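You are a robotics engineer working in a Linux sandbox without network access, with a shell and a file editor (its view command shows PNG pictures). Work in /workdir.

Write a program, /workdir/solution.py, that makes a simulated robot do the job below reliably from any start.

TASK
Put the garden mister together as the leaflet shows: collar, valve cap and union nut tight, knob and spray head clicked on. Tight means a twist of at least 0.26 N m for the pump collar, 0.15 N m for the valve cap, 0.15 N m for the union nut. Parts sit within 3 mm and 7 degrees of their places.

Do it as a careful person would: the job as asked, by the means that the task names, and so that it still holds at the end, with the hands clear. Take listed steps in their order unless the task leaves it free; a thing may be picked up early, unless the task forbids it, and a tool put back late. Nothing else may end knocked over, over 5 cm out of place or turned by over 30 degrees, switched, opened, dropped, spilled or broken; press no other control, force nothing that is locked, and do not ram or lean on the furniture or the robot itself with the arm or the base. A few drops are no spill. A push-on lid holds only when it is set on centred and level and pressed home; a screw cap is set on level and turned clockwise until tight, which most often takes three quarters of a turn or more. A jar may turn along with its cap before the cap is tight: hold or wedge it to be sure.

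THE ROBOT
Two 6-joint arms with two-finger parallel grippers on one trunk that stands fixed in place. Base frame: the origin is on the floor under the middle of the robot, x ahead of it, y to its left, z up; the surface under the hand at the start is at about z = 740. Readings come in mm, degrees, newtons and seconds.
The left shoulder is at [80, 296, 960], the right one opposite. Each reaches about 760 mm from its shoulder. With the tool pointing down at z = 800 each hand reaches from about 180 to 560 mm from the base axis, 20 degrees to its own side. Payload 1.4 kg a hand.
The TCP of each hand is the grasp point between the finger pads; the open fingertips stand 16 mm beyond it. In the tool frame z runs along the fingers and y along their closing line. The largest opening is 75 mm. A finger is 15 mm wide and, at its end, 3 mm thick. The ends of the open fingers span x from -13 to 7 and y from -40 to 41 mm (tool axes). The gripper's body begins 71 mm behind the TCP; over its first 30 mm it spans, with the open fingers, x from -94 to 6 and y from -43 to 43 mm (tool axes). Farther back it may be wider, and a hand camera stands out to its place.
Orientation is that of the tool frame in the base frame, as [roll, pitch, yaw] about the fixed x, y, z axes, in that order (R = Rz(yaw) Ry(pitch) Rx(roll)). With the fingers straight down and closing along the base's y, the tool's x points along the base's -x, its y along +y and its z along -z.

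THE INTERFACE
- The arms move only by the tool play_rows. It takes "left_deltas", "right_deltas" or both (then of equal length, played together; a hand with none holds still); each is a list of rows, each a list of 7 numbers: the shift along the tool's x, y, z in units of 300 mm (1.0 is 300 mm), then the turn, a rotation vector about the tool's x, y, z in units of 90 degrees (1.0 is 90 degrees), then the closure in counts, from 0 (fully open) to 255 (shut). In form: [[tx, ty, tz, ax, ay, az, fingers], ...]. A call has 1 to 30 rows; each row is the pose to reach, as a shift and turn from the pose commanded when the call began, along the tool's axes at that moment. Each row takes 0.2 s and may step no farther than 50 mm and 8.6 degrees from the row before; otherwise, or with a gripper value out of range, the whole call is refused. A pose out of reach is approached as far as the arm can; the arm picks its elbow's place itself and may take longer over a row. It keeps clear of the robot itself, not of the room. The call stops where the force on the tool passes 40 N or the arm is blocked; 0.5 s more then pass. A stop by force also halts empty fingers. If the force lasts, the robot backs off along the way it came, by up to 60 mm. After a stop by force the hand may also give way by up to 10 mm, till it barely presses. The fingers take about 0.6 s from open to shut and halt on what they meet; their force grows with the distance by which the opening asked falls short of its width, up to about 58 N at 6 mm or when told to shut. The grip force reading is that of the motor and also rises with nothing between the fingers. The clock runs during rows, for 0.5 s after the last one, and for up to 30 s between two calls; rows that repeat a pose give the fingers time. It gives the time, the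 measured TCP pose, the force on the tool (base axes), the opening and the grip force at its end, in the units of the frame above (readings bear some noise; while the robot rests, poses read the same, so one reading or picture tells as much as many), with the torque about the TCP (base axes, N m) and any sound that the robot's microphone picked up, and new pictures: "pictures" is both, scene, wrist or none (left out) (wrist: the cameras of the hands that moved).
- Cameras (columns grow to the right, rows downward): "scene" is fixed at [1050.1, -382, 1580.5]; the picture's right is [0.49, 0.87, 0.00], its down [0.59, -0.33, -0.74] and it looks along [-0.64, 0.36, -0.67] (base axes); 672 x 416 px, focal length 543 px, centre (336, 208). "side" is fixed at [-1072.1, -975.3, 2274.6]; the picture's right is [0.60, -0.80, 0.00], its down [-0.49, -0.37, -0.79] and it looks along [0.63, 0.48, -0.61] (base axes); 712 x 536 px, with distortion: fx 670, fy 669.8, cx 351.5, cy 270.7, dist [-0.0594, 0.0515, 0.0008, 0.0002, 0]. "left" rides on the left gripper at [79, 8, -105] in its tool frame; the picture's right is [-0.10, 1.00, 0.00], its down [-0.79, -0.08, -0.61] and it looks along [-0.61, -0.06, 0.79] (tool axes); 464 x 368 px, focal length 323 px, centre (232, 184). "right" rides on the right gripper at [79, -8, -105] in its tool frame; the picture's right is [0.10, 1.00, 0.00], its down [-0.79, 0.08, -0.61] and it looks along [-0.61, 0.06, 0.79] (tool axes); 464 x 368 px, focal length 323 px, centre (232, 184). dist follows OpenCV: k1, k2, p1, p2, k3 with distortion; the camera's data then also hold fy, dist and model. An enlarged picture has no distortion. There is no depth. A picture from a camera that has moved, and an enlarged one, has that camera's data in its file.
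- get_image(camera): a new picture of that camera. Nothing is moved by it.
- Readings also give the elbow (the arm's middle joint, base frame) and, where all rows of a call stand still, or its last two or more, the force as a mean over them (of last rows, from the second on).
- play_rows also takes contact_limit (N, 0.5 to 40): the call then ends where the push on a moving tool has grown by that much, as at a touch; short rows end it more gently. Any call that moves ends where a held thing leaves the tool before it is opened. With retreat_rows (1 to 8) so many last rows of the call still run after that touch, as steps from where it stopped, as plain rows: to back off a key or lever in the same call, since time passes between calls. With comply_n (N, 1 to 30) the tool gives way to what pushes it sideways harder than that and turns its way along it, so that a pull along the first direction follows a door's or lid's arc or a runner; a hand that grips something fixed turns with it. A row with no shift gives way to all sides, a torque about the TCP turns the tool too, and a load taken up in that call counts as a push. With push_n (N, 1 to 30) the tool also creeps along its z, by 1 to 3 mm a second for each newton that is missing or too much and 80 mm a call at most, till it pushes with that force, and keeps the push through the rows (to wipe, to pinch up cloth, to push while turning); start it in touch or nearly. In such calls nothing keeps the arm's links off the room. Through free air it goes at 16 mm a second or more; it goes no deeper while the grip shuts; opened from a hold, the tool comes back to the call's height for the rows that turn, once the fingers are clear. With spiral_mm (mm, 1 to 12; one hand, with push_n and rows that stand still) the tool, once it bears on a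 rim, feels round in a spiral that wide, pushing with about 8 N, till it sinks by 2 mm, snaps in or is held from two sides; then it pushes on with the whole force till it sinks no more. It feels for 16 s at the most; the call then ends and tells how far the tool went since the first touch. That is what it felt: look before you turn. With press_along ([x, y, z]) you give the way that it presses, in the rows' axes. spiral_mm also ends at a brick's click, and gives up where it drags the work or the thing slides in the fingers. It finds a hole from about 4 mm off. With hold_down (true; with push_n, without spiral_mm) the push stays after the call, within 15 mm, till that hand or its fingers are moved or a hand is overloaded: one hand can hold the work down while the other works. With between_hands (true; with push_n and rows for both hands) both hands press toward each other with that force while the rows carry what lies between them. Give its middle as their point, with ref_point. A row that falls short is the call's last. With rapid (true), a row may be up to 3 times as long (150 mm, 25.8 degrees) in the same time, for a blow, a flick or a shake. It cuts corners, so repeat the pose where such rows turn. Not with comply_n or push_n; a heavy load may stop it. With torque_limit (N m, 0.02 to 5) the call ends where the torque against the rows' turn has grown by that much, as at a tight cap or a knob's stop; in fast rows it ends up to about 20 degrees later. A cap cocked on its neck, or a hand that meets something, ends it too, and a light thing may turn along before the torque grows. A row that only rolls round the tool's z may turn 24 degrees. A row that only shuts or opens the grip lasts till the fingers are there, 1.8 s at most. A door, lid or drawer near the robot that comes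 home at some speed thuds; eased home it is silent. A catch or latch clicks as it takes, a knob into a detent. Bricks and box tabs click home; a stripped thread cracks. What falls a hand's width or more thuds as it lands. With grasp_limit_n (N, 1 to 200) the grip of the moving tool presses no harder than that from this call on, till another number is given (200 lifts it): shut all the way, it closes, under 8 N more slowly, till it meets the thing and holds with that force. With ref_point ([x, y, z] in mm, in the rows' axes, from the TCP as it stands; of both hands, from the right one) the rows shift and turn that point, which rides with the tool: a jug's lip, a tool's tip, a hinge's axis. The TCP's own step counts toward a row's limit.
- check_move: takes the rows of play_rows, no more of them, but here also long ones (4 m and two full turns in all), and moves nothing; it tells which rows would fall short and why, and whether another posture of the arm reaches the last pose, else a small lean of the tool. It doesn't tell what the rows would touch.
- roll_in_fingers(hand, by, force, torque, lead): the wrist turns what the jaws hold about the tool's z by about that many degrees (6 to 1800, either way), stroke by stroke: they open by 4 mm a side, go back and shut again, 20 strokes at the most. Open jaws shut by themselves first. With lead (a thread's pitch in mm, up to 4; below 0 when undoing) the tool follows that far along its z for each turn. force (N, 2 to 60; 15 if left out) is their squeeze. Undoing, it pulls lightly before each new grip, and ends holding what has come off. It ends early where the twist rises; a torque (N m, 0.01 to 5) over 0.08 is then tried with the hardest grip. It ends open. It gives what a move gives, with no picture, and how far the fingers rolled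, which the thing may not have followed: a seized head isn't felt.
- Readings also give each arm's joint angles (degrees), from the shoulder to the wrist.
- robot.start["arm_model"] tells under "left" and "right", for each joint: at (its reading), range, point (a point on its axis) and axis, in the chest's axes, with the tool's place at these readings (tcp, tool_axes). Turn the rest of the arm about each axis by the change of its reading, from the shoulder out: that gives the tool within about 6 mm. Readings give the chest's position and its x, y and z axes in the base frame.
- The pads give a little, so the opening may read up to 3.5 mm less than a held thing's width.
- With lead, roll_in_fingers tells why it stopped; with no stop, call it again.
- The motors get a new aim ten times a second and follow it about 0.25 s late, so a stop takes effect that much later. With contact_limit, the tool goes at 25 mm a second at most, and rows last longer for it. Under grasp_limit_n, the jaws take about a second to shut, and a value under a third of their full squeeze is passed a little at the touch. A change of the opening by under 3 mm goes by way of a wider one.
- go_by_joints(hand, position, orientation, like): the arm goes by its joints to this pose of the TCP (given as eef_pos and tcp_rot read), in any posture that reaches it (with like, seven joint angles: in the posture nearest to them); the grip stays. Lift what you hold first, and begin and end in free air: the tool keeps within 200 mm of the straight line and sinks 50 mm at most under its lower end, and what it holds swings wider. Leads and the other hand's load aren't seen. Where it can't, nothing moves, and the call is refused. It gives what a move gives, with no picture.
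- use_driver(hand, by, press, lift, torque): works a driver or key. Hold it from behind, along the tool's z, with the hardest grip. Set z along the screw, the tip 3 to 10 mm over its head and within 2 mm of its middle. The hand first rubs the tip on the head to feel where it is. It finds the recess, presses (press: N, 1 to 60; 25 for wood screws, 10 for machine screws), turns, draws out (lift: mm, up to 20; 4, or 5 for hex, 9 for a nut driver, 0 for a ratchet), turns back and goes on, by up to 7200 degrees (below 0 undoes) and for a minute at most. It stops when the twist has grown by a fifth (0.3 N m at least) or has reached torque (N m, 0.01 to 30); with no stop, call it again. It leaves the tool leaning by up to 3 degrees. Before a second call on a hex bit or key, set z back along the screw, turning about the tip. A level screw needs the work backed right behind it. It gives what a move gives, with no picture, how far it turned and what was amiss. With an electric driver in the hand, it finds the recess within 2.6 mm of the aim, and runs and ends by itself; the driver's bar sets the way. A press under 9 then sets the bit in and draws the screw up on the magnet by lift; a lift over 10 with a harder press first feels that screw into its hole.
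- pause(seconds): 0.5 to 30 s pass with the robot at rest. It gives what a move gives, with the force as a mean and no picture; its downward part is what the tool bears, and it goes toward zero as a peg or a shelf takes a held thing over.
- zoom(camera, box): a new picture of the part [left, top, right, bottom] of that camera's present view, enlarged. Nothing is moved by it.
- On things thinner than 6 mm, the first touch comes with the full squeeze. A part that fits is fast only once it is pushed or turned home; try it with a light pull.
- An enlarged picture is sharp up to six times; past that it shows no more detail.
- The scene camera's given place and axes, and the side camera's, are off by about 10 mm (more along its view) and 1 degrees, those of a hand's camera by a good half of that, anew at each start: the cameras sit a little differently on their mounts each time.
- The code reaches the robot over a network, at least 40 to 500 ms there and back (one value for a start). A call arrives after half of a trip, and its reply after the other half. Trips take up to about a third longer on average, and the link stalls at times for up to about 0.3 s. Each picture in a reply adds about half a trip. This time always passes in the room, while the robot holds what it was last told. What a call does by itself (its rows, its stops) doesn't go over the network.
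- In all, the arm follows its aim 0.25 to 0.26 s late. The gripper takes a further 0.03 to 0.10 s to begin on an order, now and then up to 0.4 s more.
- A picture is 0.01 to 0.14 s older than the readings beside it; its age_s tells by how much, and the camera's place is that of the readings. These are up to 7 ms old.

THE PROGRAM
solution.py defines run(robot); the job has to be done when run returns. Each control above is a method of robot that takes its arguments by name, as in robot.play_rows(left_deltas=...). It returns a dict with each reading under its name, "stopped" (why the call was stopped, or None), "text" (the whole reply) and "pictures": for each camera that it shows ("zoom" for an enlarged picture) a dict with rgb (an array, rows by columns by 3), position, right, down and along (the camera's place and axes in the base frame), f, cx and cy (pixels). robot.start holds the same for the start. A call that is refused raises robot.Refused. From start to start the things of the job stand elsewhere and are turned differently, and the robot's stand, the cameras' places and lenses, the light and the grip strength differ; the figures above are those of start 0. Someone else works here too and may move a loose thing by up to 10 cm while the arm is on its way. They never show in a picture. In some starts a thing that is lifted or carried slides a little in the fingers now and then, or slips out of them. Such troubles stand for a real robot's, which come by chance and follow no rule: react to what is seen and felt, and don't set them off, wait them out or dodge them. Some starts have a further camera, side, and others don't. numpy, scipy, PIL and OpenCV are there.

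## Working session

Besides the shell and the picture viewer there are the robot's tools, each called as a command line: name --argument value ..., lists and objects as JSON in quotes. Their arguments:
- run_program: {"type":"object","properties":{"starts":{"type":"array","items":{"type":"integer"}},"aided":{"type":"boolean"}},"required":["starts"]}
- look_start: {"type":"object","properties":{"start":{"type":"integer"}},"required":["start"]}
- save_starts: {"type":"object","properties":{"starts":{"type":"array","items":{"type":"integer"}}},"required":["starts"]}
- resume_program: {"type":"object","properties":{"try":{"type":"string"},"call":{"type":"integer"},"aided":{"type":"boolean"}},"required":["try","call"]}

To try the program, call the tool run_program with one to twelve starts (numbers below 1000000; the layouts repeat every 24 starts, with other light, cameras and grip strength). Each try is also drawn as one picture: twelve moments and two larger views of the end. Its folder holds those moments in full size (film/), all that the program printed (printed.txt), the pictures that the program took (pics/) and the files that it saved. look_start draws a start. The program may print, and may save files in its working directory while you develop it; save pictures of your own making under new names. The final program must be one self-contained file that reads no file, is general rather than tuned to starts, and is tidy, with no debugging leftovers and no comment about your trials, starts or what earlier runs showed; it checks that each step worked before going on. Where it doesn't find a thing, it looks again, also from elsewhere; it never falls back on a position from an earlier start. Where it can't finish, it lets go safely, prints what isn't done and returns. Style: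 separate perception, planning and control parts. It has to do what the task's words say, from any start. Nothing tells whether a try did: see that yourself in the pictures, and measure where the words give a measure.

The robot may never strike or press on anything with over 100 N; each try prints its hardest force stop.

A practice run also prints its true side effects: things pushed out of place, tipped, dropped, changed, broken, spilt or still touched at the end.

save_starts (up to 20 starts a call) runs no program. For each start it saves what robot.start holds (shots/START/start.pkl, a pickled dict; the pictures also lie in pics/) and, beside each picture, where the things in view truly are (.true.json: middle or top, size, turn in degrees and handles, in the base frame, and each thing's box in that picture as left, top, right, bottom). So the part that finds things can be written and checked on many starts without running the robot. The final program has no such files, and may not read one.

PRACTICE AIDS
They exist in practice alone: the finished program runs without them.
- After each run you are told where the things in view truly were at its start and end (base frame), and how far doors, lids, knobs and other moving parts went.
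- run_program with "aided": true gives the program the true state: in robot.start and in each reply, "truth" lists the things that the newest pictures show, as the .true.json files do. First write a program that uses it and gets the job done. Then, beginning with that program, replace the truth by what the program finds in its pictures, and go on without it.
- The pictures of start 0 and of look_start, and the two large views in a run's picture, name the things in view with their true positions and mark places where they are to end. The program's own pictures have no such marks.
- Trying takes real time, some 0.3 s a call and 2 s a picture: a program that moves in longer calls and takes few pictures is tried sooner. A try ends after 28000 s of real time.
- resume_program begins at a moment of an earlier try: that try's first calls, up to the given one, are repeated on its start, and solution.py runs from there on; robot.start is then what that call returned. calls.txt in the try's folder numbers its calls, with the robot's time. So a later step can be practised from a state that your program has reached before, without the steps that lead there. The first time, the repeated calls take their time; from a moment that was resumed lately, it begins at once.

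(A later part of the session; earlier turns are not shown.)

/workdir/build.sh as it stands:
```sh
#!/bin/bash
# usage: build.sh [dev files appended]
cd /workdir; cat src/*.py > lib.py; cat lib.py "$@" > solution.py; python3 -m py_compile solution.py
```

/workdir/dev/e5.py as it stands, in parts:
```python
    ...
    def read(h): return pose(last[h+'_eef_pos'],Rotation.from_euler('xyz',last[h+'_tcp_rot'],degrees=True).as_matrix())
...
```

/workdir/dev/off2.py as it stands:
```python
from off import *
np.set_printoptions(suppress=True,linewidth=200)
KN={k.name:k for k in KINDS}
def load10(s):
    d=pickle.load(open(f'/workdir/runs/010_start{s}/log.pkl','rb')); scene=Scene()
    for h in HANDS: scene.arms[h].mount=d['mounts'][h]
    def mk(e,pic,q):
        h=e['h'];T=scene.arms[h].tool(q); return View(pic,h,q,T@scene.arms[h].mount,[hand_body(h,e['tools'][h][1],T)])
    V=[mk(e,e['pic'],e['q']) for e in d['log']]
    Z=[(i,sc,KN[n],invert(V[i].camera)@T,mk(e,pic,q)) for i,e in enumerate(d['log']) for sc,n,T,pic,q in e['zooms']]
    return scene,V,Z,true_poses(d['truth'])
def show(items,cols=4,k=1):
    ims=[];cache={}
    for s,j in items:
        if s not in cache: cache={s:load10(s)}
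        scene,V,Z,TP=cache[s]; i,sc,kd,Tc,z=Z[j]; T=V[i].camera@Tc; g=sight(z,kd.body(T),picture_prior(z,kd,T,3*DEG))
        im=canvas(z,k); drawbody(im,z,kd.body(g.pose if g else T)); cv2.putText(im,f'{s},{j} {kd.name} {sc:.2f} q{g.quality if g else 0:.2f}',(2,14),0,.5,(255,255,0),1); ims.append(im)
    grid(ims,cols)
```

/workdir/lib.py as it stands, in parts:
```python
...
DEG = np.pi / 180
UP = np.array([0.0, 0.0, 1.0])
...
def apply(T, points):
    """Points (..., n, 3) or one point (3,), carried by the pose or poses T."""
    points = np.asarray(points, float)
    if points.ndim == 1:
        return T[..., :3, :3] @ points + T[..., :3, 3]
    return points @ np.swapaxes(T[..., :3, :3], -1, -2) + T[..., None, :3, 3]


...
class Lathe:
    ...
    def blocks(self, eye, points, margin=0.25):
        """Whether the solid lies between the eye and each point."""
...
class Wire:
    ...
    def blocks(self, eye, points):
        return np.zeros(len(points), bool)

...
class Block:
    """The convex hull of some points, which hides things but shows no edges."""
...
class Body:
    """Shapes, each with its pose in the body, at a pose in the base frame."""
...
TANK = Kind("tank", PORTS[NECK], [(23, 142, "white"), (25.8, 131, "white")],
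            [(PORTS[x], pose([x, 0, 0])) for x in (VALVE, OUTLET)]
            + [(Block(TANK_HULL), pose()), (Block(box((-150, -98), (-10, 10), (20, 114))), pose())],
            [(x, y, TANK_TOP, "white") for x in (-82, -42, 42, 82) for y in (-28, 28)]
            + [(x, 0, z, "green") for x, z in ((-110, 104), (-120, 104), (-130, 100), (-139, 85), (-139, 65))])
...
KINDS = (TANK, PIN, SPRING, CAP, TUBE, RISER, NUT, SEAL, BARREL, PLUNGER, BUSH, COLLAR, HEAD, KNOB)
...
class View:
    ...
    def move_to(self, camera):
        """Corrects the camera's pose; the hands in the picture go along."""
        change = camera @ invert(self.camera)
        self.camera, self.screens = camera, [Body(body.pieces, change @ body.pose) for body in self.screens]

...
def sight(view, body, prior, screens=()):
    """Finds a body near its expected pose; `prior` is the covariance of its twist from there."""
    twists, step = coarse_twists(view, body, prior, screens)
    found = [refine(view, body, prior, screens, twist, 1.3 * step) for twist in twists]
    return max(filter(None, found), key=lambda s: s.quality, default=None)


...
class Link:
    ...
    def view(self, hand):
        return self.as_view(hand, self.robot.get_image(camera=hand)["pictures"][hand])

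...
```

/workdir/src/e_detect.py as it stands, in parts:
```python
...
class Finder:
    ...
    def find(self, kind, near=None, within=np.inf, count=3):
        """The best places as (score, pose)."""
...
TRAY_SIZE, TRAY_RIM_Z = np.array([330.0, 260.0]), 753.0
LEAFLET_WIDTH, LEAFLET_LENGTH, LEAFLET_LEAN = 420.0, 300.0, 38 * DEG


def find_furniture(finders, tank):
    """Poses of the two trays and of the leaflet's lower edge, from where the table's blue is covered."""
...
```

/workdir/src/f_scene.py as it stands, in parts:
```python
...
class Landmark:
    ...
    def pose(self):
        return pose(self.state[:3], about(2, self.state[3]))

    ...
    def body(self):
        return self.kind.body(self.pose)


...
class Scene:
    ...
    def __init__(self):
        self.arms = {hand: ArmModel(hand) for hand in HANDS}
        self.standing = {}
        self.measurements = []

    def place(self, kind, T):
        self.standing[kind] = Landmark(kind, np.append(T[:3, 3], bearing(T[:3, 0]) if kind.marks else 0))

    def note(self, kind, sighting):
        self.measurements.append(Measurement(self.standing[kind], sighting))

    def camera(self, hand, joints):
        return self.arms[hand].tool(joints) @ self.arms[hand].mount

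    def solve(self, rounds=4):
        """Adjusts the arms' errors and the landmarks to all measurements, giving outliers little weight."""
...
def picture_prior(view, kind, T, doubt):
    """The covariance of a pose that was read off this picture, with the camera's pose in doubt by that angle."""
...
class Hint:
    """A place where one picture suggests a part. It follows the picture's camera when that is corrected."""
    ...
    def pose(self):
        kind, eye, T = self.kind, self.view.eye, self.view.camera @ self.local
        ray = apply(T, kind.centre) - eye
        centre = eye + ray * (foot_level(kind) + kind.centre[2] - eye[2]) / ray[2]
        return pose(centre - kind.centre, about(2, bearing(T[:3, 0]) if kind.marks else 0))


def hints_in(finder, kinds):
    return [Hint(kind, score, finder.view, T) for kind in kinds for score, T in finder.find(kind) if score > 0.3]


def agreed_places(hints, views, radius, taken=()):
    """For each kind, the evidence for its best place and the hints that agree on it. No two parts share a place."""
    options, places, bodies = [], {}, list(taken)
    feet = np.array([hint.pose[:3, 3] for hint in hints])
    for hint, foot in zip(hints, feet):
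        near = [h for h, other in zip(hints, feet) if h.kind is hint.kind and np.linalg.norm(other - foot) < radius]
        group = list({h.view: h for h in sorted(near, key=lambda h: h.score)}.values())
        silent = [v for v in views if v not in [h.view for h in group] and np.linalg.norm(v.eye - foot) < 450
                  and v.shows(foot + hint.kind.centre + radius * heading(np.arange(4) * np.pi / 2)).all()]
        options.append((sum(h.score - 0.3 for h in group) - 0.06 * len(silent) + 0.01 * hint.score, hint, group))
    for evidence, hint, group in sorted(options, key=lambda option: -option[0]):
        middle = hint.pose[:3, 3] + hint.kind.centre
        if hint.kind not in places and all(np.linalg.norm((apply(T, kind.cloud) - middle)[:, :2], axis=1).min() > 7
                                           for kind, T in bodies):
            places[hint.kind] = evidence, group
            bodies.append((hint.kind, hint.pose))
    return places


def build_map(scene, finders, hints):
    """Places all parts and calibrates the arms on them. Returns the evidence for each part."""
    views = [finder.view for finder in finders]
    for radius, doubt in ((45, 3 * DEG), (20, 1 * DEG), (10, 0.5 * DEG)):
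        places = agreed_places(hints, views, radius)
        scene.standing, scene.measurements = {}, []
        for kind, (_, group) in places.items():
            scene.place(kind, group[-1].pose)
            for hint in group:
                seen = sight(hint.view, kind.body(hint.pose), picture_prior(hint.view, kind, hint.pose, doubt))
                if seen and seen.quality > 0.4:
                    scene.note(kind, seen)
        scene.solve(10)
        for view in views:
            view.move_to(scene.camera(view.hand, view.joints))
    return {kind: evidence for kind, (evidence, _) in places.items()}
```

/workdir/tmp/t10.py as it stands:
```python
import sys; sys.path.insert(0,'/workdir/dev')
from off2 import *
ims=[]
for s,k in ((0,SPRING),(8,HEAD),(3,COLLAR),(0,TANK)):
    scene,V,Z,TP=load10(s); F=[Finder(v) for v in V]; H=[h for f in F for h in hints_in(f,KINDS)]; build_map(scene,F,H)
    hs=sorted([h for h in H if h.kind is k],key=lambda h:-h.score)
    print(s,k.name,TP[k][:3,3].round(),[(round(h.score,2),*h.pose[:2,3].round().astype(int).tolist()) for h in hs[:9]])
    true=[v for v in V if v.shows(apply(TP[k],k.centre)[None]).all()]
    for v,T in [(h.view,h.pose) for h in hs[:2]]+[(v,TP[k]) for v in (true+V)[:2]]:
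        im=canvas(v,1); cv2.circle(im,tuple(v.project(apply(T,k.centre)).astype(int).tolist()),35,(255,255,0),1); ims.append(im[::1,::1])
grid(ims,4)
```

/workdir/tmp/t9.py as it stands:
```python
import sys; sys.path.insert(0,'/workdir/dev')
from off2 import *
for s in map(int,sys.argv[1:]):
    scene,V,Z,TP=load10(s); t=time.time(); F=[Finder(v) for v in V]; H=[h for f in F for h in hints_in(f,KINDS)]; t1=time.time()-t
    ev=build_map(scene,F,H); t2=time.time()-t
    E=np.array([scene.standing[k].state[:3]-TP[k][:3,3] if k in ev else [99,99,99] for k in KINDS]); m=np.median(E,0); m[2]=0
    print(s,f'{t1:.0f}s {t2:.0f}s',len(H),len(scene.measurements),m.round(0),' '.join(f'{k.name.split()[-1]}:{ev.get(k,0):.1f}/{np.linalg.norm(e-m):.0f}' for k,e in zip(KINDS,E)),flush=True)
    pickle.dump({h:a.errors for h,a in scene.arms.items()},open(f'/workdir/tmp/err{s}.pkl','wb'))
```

View /workdir/tmp/v.png

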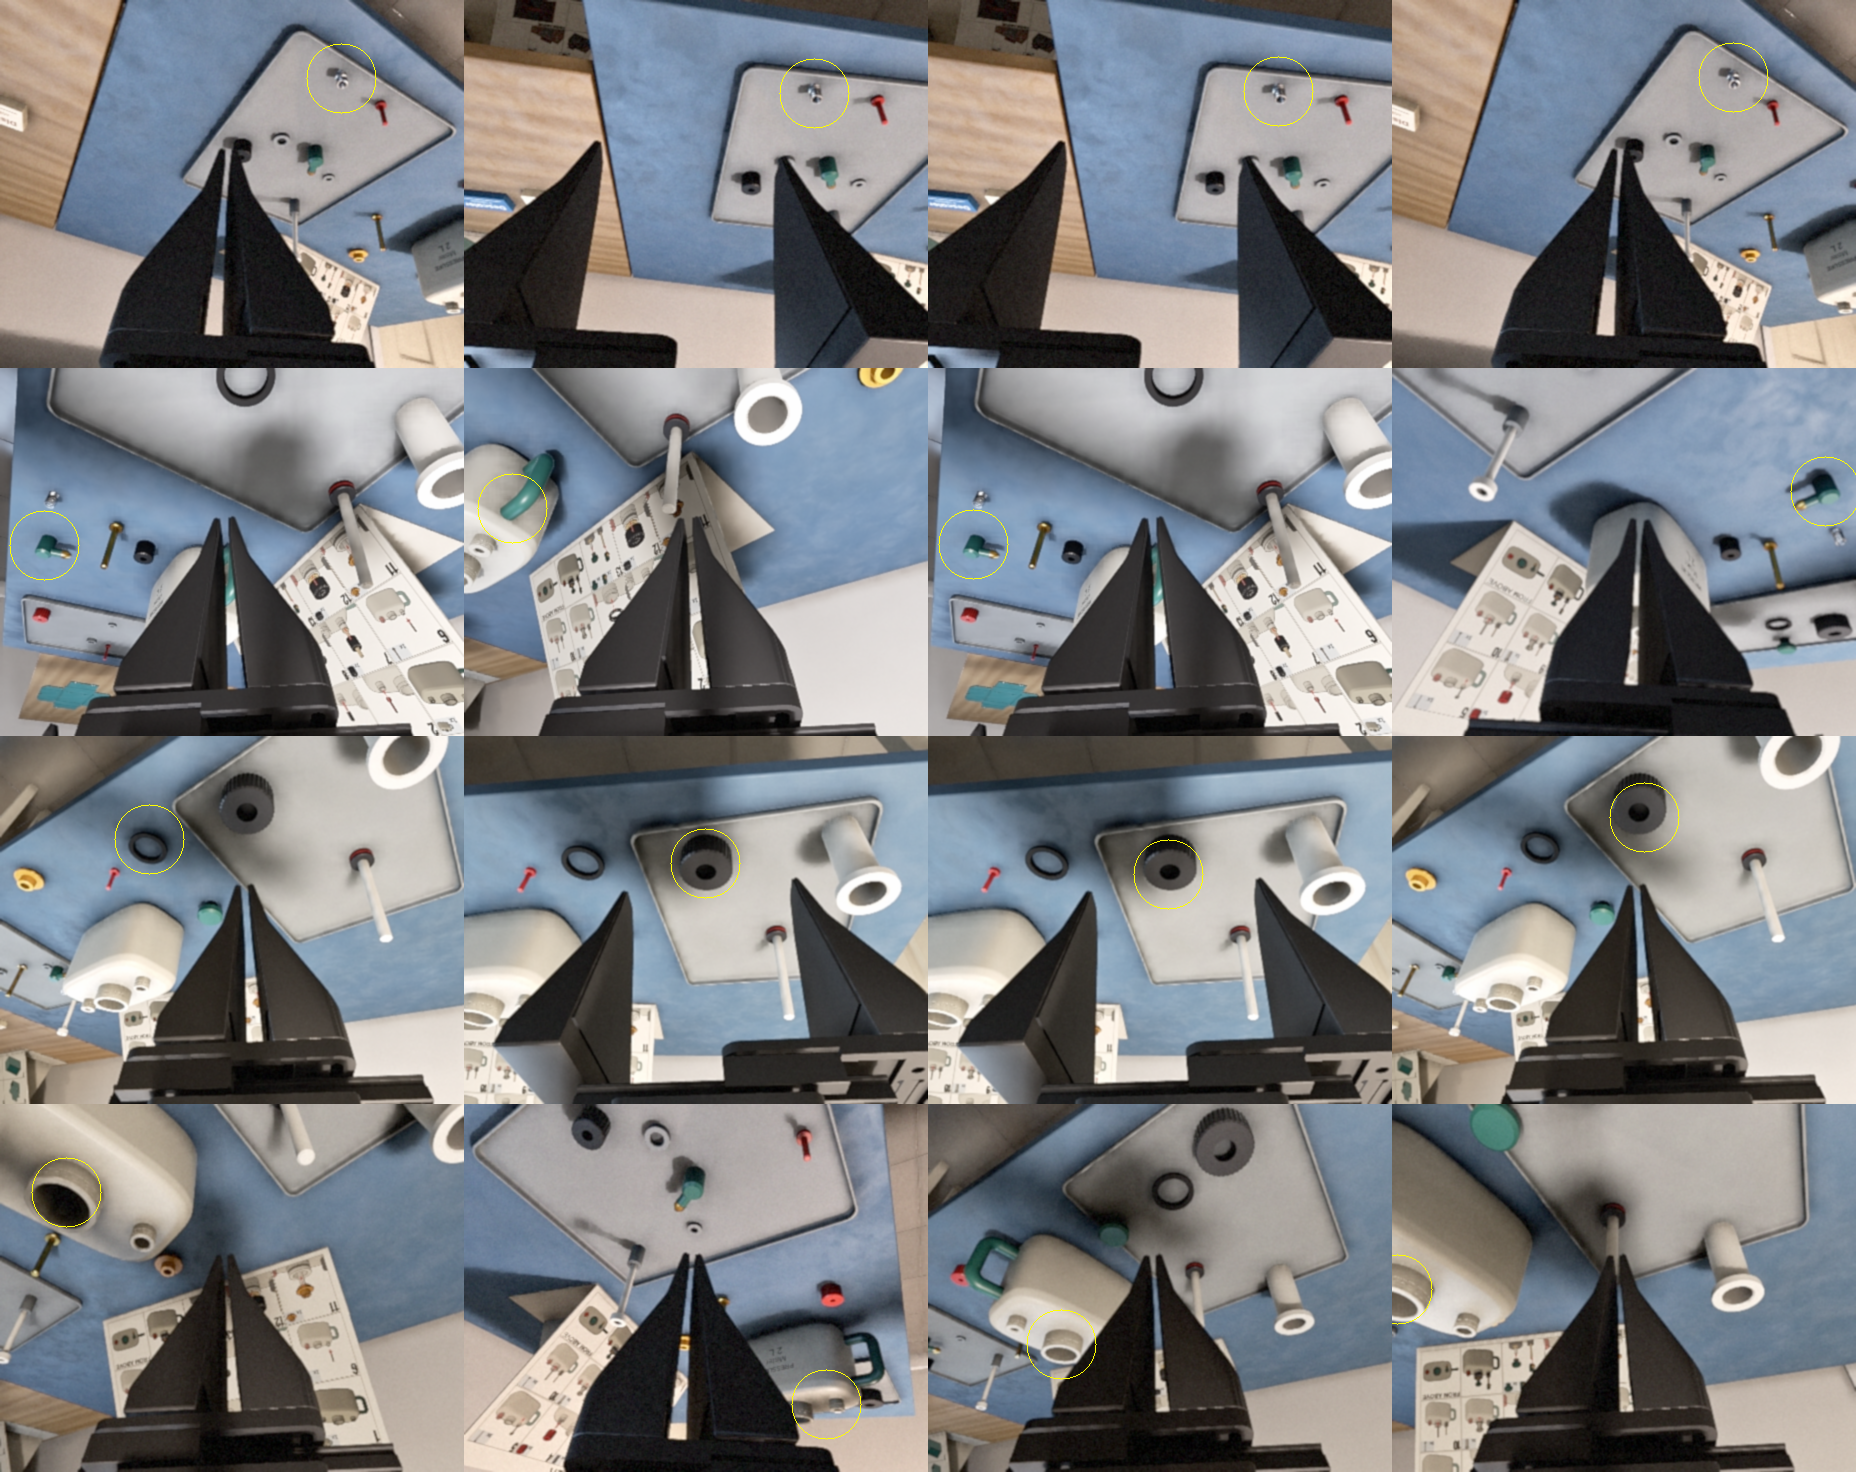

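```bash
cd /workdir && python3 - <<'E'
s=open('src/f_scene.py').read()
a=s.index('def hints_in')
s=s[:a]+'''def hints_in(finder, kinds):
    return [Hint(kind, score, finder.view, T) for kind in kinds for score, T in finder.find(kind) if score > 0.3]


def unexplained(hints, body, footprint=None):
    """The hints that neither lie behind a body nor stand within the footprint of its points."""
    middles = [apply(hint.pose, hint.kind.centre) for hint in hints]
    return [hint for hint, middle in zip(hints, middles) if not body.blocks(hint.view.eye, middle[None])[0]
            and (footprint is None or np.linalg.norm((footprint - middle)[:, :2], axis=1).min() > 7)]


def agreed_places(hints, radius):
    """The pose of each kind that most speaks for, surest first. No two parts share a place."""
    places = {}
    while hints:
        feet = np.array([hint.pose[:3, 3] for hint in hints])
        kinds, views = (np.array([id(getattr(hint, key)) for hint in hints]) for key in ("kind", "view"))
        weights = np.array([max(hint.score - (0.5 if hint.kind is TANK else 0.3), 0.01) ** 2 for hint in hints])
        agree = (np.linalg.norm(feet - feet[:, None], axis=-1) < radius) & (kinds == kinds[:, None])
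        evidence = sum((agree * weights)[:, views == view].max(1) for view in np.unique(views)) + weights
        best = hints[evidence.argmax()]
        places[best.kind] = best.pose
        hints = unexplained([hint for hint in hints if hint.kind is not best.kind], best.kind.body(best.pose),
                            apply(best.pose, best.kind.cloud))
    return places


def build_map(scene, finders, hints):
    """Places the parts and the furniture, and calibrates the arms on the way."""
    for radius, doubt in ((45, 3 * DEG), (20, 1 * DEG), (10, 0.5 * DEG)):
        scene.standing, scene.measurements = {}, []
        for kind, T in agreed_places(hints, radius).items():
            scene.place(kind, T)
            for finder in finders:
                for score, found in finder.find(kind, T[:3, 3], radius, 1):
                    if score > (0.6 if kind is TANK else 0.35 + 0.003 * radius):
                        seen = sight(finder.view, kind.body(found), picture_prior(finder.view, kind, found, doubt))
                        if seen and seen.quality > 0.4:
                            scene.note(kind, seen)
        if TANK not in scene.standing or len(scene.measurements) < 8:
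            return
        scene.solve(10)
        for finder in finders:
            finder.view.move_to(scene.camera(finder.view.hand, finder.view.joints))
        scene.trays, scene.leaflet = find_furniture(finders, scene.standing[TANK].state)
        hints = unexplained(hints, Body([(LEAFLET, pose())], scene.leaflet))


'''
s=s.replace("        self.measurements = []\n","        self.measurements = []\n        self.trays, self.leaflet = [], None\n",1)
open('src/f_scene.py','w').write(s)
s=open('src/e_detect.py').read()
s=s.replace("LEAFLET_WIDTH, LEAFLET_LENGTH, LEAFLET_LEAN = 420.0, 300.0, 38 * DEG\n","""LEAFLET_WIDTH = 420.0
LEAFLET = Block([(x, side * LEAFLET_WIDTH / 2, z) for side in (-1, 1) for x, z in ((0, 0), (185, 236), (185, 0))])
""")
open('src/e_detect.py','w').write(s)
s=open('tmp/t9.py').read()
s=s.replace("ev=build_map(scene,F,H)","build_map(scene,F,H); ev={k:sum(m.landmark.kind is k for m in scene.measurements) for k in scene.standing}").replace("{ev.get(k,0):.1f}","{ev.get(k,0)}")
open('tmp/t9.py','w').write(s)
E
./build.sh; export OMP_NUM_THREADS=1; (python3 tmp/t9.py 0 1 2 3 4 5 > tmp/a.txt & python3 tmp/t9.py 6 7 8 9 10 11 > tmp/b.txt; wait); cat tmp/a.txt tmp/b.txt; grep -n "LEAFLET" tmp/t6.py | cut -c1-200
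```

```text
0 23s 33s 288 48 [2. 2. 0.] tank:2/1 pin:4/2 spring:2/3 cap:3/0 tube:4/3 pipe:2/1 nut:5/4 seal:3/2 barrel:5/2 plunger:5/2 bush:2/4 collar:3/2 head:4/3 knob:4/2
1 22s 32s 265 53 [-13.  -1.   0.] tank:5/1 pin:5/1 spring:6/1 cap:4/1 tube:3/4 pipe:5/1 nut:5/4 seal:4/2 barrel:3/0 plunger:3/3 bush:5/2 collar:2/2 head:2/6 knob:1/2
2 22s 32s 294 48 [10. -2.  0.] tank:3/1 pin:3/1 spring:3/2 cap:5/4 tube:6/2 pipe:5/1 nut:4/2 seal:4/2 barrel:3/3 plunger:0/21 bush:3/3 collar:2/2 head:5/3 knob:2/4
3 22s 33s 270 48 [-17.   2.   0.] tank:4/3 pin:3/2 spring:6/7 cap:3/7 tube:4/6 pipe:4/6 nut:2/3 seal:4/1 barrel:2/3 plunger:5/3 bush:3/2 collar:1/2 head:4/5 knob:3/2
4 23s 32s 277 47 [1. 1. 0.] tank:2/4 pin:5/3 spring:3/2 cap:3/5 tube:3/4 pipe:5/4 nut:4/4 seal:3/3 barrel:5/3 plunger:5/2 bush:2/2 collar:1/3 head:3/4 knob:3/2
5 21s 31s 284 53 [-12.   2.   0.] tank:3/1 pin:5/4 spring:2/3 cap:4/1 tube:4/3 pipe:4/2 nut:7/3 seal:3/1 barrel:5/2 plunger:4/2 bush:3/1 collar:3/3 head:3/3 knob:3/2
6 22s 32s 285 53 [-3.  4.  0.] tank:4/6 pin:6/4 spring:4/5 cap:4/4 tube:2/6 pipe:4/5 nut:3/4 seal:4/3 barrel:5/5 plunger:3/5 bush:4/2 collar:1/5 head:5/4 knob:4/3
7 20s 30s 282 47 [14.  2.  0.] tank:3/5 pin:3/1 spring:3/1 cap:4/2 tube:3/5 pipe:2/3 nut:5/2 seal:2/3 barrel:3/3 plunger:3/4 bush:4/2 collar:3/1 head:5/1 knob:4/2
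8 22s 32s 265 44 [ 3. -4.  0.] tank:1/5 pin:3/5 spring:1/135 cap:2/3 tube:5/1 pipe:3/5 nut:4/2 seal:3/3 barrel:6/2 plunger:4/2 bush:5/1 collar:2/3 head:2/3 knob:3/3
9 22s 32s 276 47 [-5.  4.  0.] tank:4/0 pin:3/3 spring:4/3 cap:6/2 tube:3/4 pipe:6/4 nut:3/1 seal:0/6 barrel:3/1 plunger:4/3 bush:3/2 collar:3/2 head:2/4 knob:3/6
10 21s 31s 298 58 [ 1. -3.  0.] tank:2/0 pin:4/2 spring:4/3 cap:4/2 tube:5/2 pipe:3/2 nut:4/1 seal:5/4 barrel:6/2 plunger:6/1 bush:6/3 collar:2/3 head:4/2 knob:3/2
11 21s 31s 291 53 [-0.  2.  0.] tank:2/5 pin:2/3 spring:4/1 cap:3/4 tube:5/3 pipe:3/1 nut:6/4 seal:4/3 barrel:5/5 plunger:5/5 bush:4/1 collar:2/4 head:5/4 knob:3/5
```

```bash
cd /workdir && python3 - <<'E'
s=open('tmp/t9.py').read()
s=s.replace("m=np.median(E,0); m[2]=0","""ok=np.linalg.norm(E-np.median(E,0),axis=1)<15; P=np.array([TP[k][:3,3] for k in KINDS]); A=np.stack([np.tile([1,0,0],(14,1)),np.tile([0,1,0],(14,1)),np.cross(UP,P-[450,0,0])/100],-1); m=np.linalg.lstsq(A[ok].reshape(-1,3),E[ok].ravel())[0]; E=E-A@m""").replace("np.linalg.norm(e-m):.0f","np.linalg.norm(e[:2]):.0f}{e[2]:+.0f")
open('tmp/t9.py','w').write(s)
E
export OMP_NUM_THREADS=1; (python3 tmp/t9.py 0 2 3 > tmp/a.txt & python3 tmp/t9.py 6 8 9 > tmp/b.txt; wait); cat tmp/a.txt tmp/b.txt; sed -i 's/((0,SPRING),(8,HEAD),(3,COLLAR),(0,TANK))/((8,SPRING),(2,PLUNGER),(9,SEAL))/; s/round(h.score,2)/round(float(h.score),2)/' tmp/t10.py; rm tmp/v.png; python3 tmp/t10.py
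```

```text
0 24s 35s 288 48 [3. 2. 0.] tank:2/2+0 pin:4/1-1 spring:2/0-2 cap:3/1+0 tube:4/1-1 pipe:2/1+1 nut:5/2-2 seal:3/0-2 barrel:5/1-2 plunger:5/1-2 bush:2/4+2 collar:3/1-2 head:4/0-2 knob:4/0-2
2 22s 32s 294 48 [10. -2. -0.] tank:3/1+0 pin:3/1+1 spring:3/1+0 cap:5/3-0 tube:6/2-0 pipe:5/0+1 nut:4/2-1 seal:4/2-2 barrel:3/4+2 plunger:0/22-2 bush:3/1+2 collar:2/1+2 head:5/3-1 knob:2/3+2
3 22s 32s 270 48 [-16.   1.   0.] tank:4/4+0 pin:3/3+1 spring:6/5-2 cap:3/5+2 tube:4/5-1 pipe:4/4-2 nut:2/3+1 seal:4/2+1 barrel:2/4-0 plunger:5/3-1 bush:3/1+1 collar:1/3-1 head:4/3-2 knob:3/3+1
6 22s 33s 285 53 [-4.  4. -0.] tank:4/6-0 pin:6/3-3 spring:4/5+1 cap:4/3-2 tube:2/7-2 pipe:4/4-1 nut:3/4-2 seal:4/2+0 barrel:5/5-2 plunger:3/4+2 bush:4/2-0 collar:1/3-3 head:5/3-1 knob:4/3-1
8 23s 32s 265 44 [ 2. -3. -0.] tank:1/4-0 pin:3/5-3 spring:1/136+2 cap:2/2-2 tube:5/2-1 pipe:3/4+1 nut:4/2+0 seal:3/1-2 barrel:6/2-1 plunger:4/1-2 bush:5/1+1 collar:2/3-1 head:2/2+2 knob:3/2-1
9 22s 31s 276 47 [-4.  4.  1.] tank:4/1-0 pin:3/1+1 spring:4/0+2 cap:6/1-1 tube:3/1-2 pipe:6/2-2 nut:3/0+1 seal:0/4-2 barrel:3/2+1 plunger:4/1+2 bush:3/1+2 collar:3/3-0 head:2/0-2 knob:3/1+2
8 valve spring [274.  31. 740.] [(0.6, 719, 161), (0.59, 364, -74), (0.57, 710, 169), (0.57, 753, 151), (0.56, 385, -70), (0.53, 276, 24), (0.52, 275, 28), (0.52, 720, 63), (0.52, 685, 39)]
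2 pump plunger [391. 303. 744.] [(0.56, 404, 322), (0.51, 399, 304), (0.46, 402, 302), (0.4, 838, 20), (0.38, 589, -277), (0.38, 1063, 545), (0.37, 819, -24), (0.37, 595, -274), (0.37, 845, 6)]
9 neck seal [348. 323. 744.] [(0.49, 337, 328), (0.46, 608, 291), (0.44, 343, 329), (0.41, 366, 118), (0.38, 344, 331), (0.37, 364, 108), (0.36, 378, 459), (0.35, 726, 8), (0.35, 598, 199)]
```

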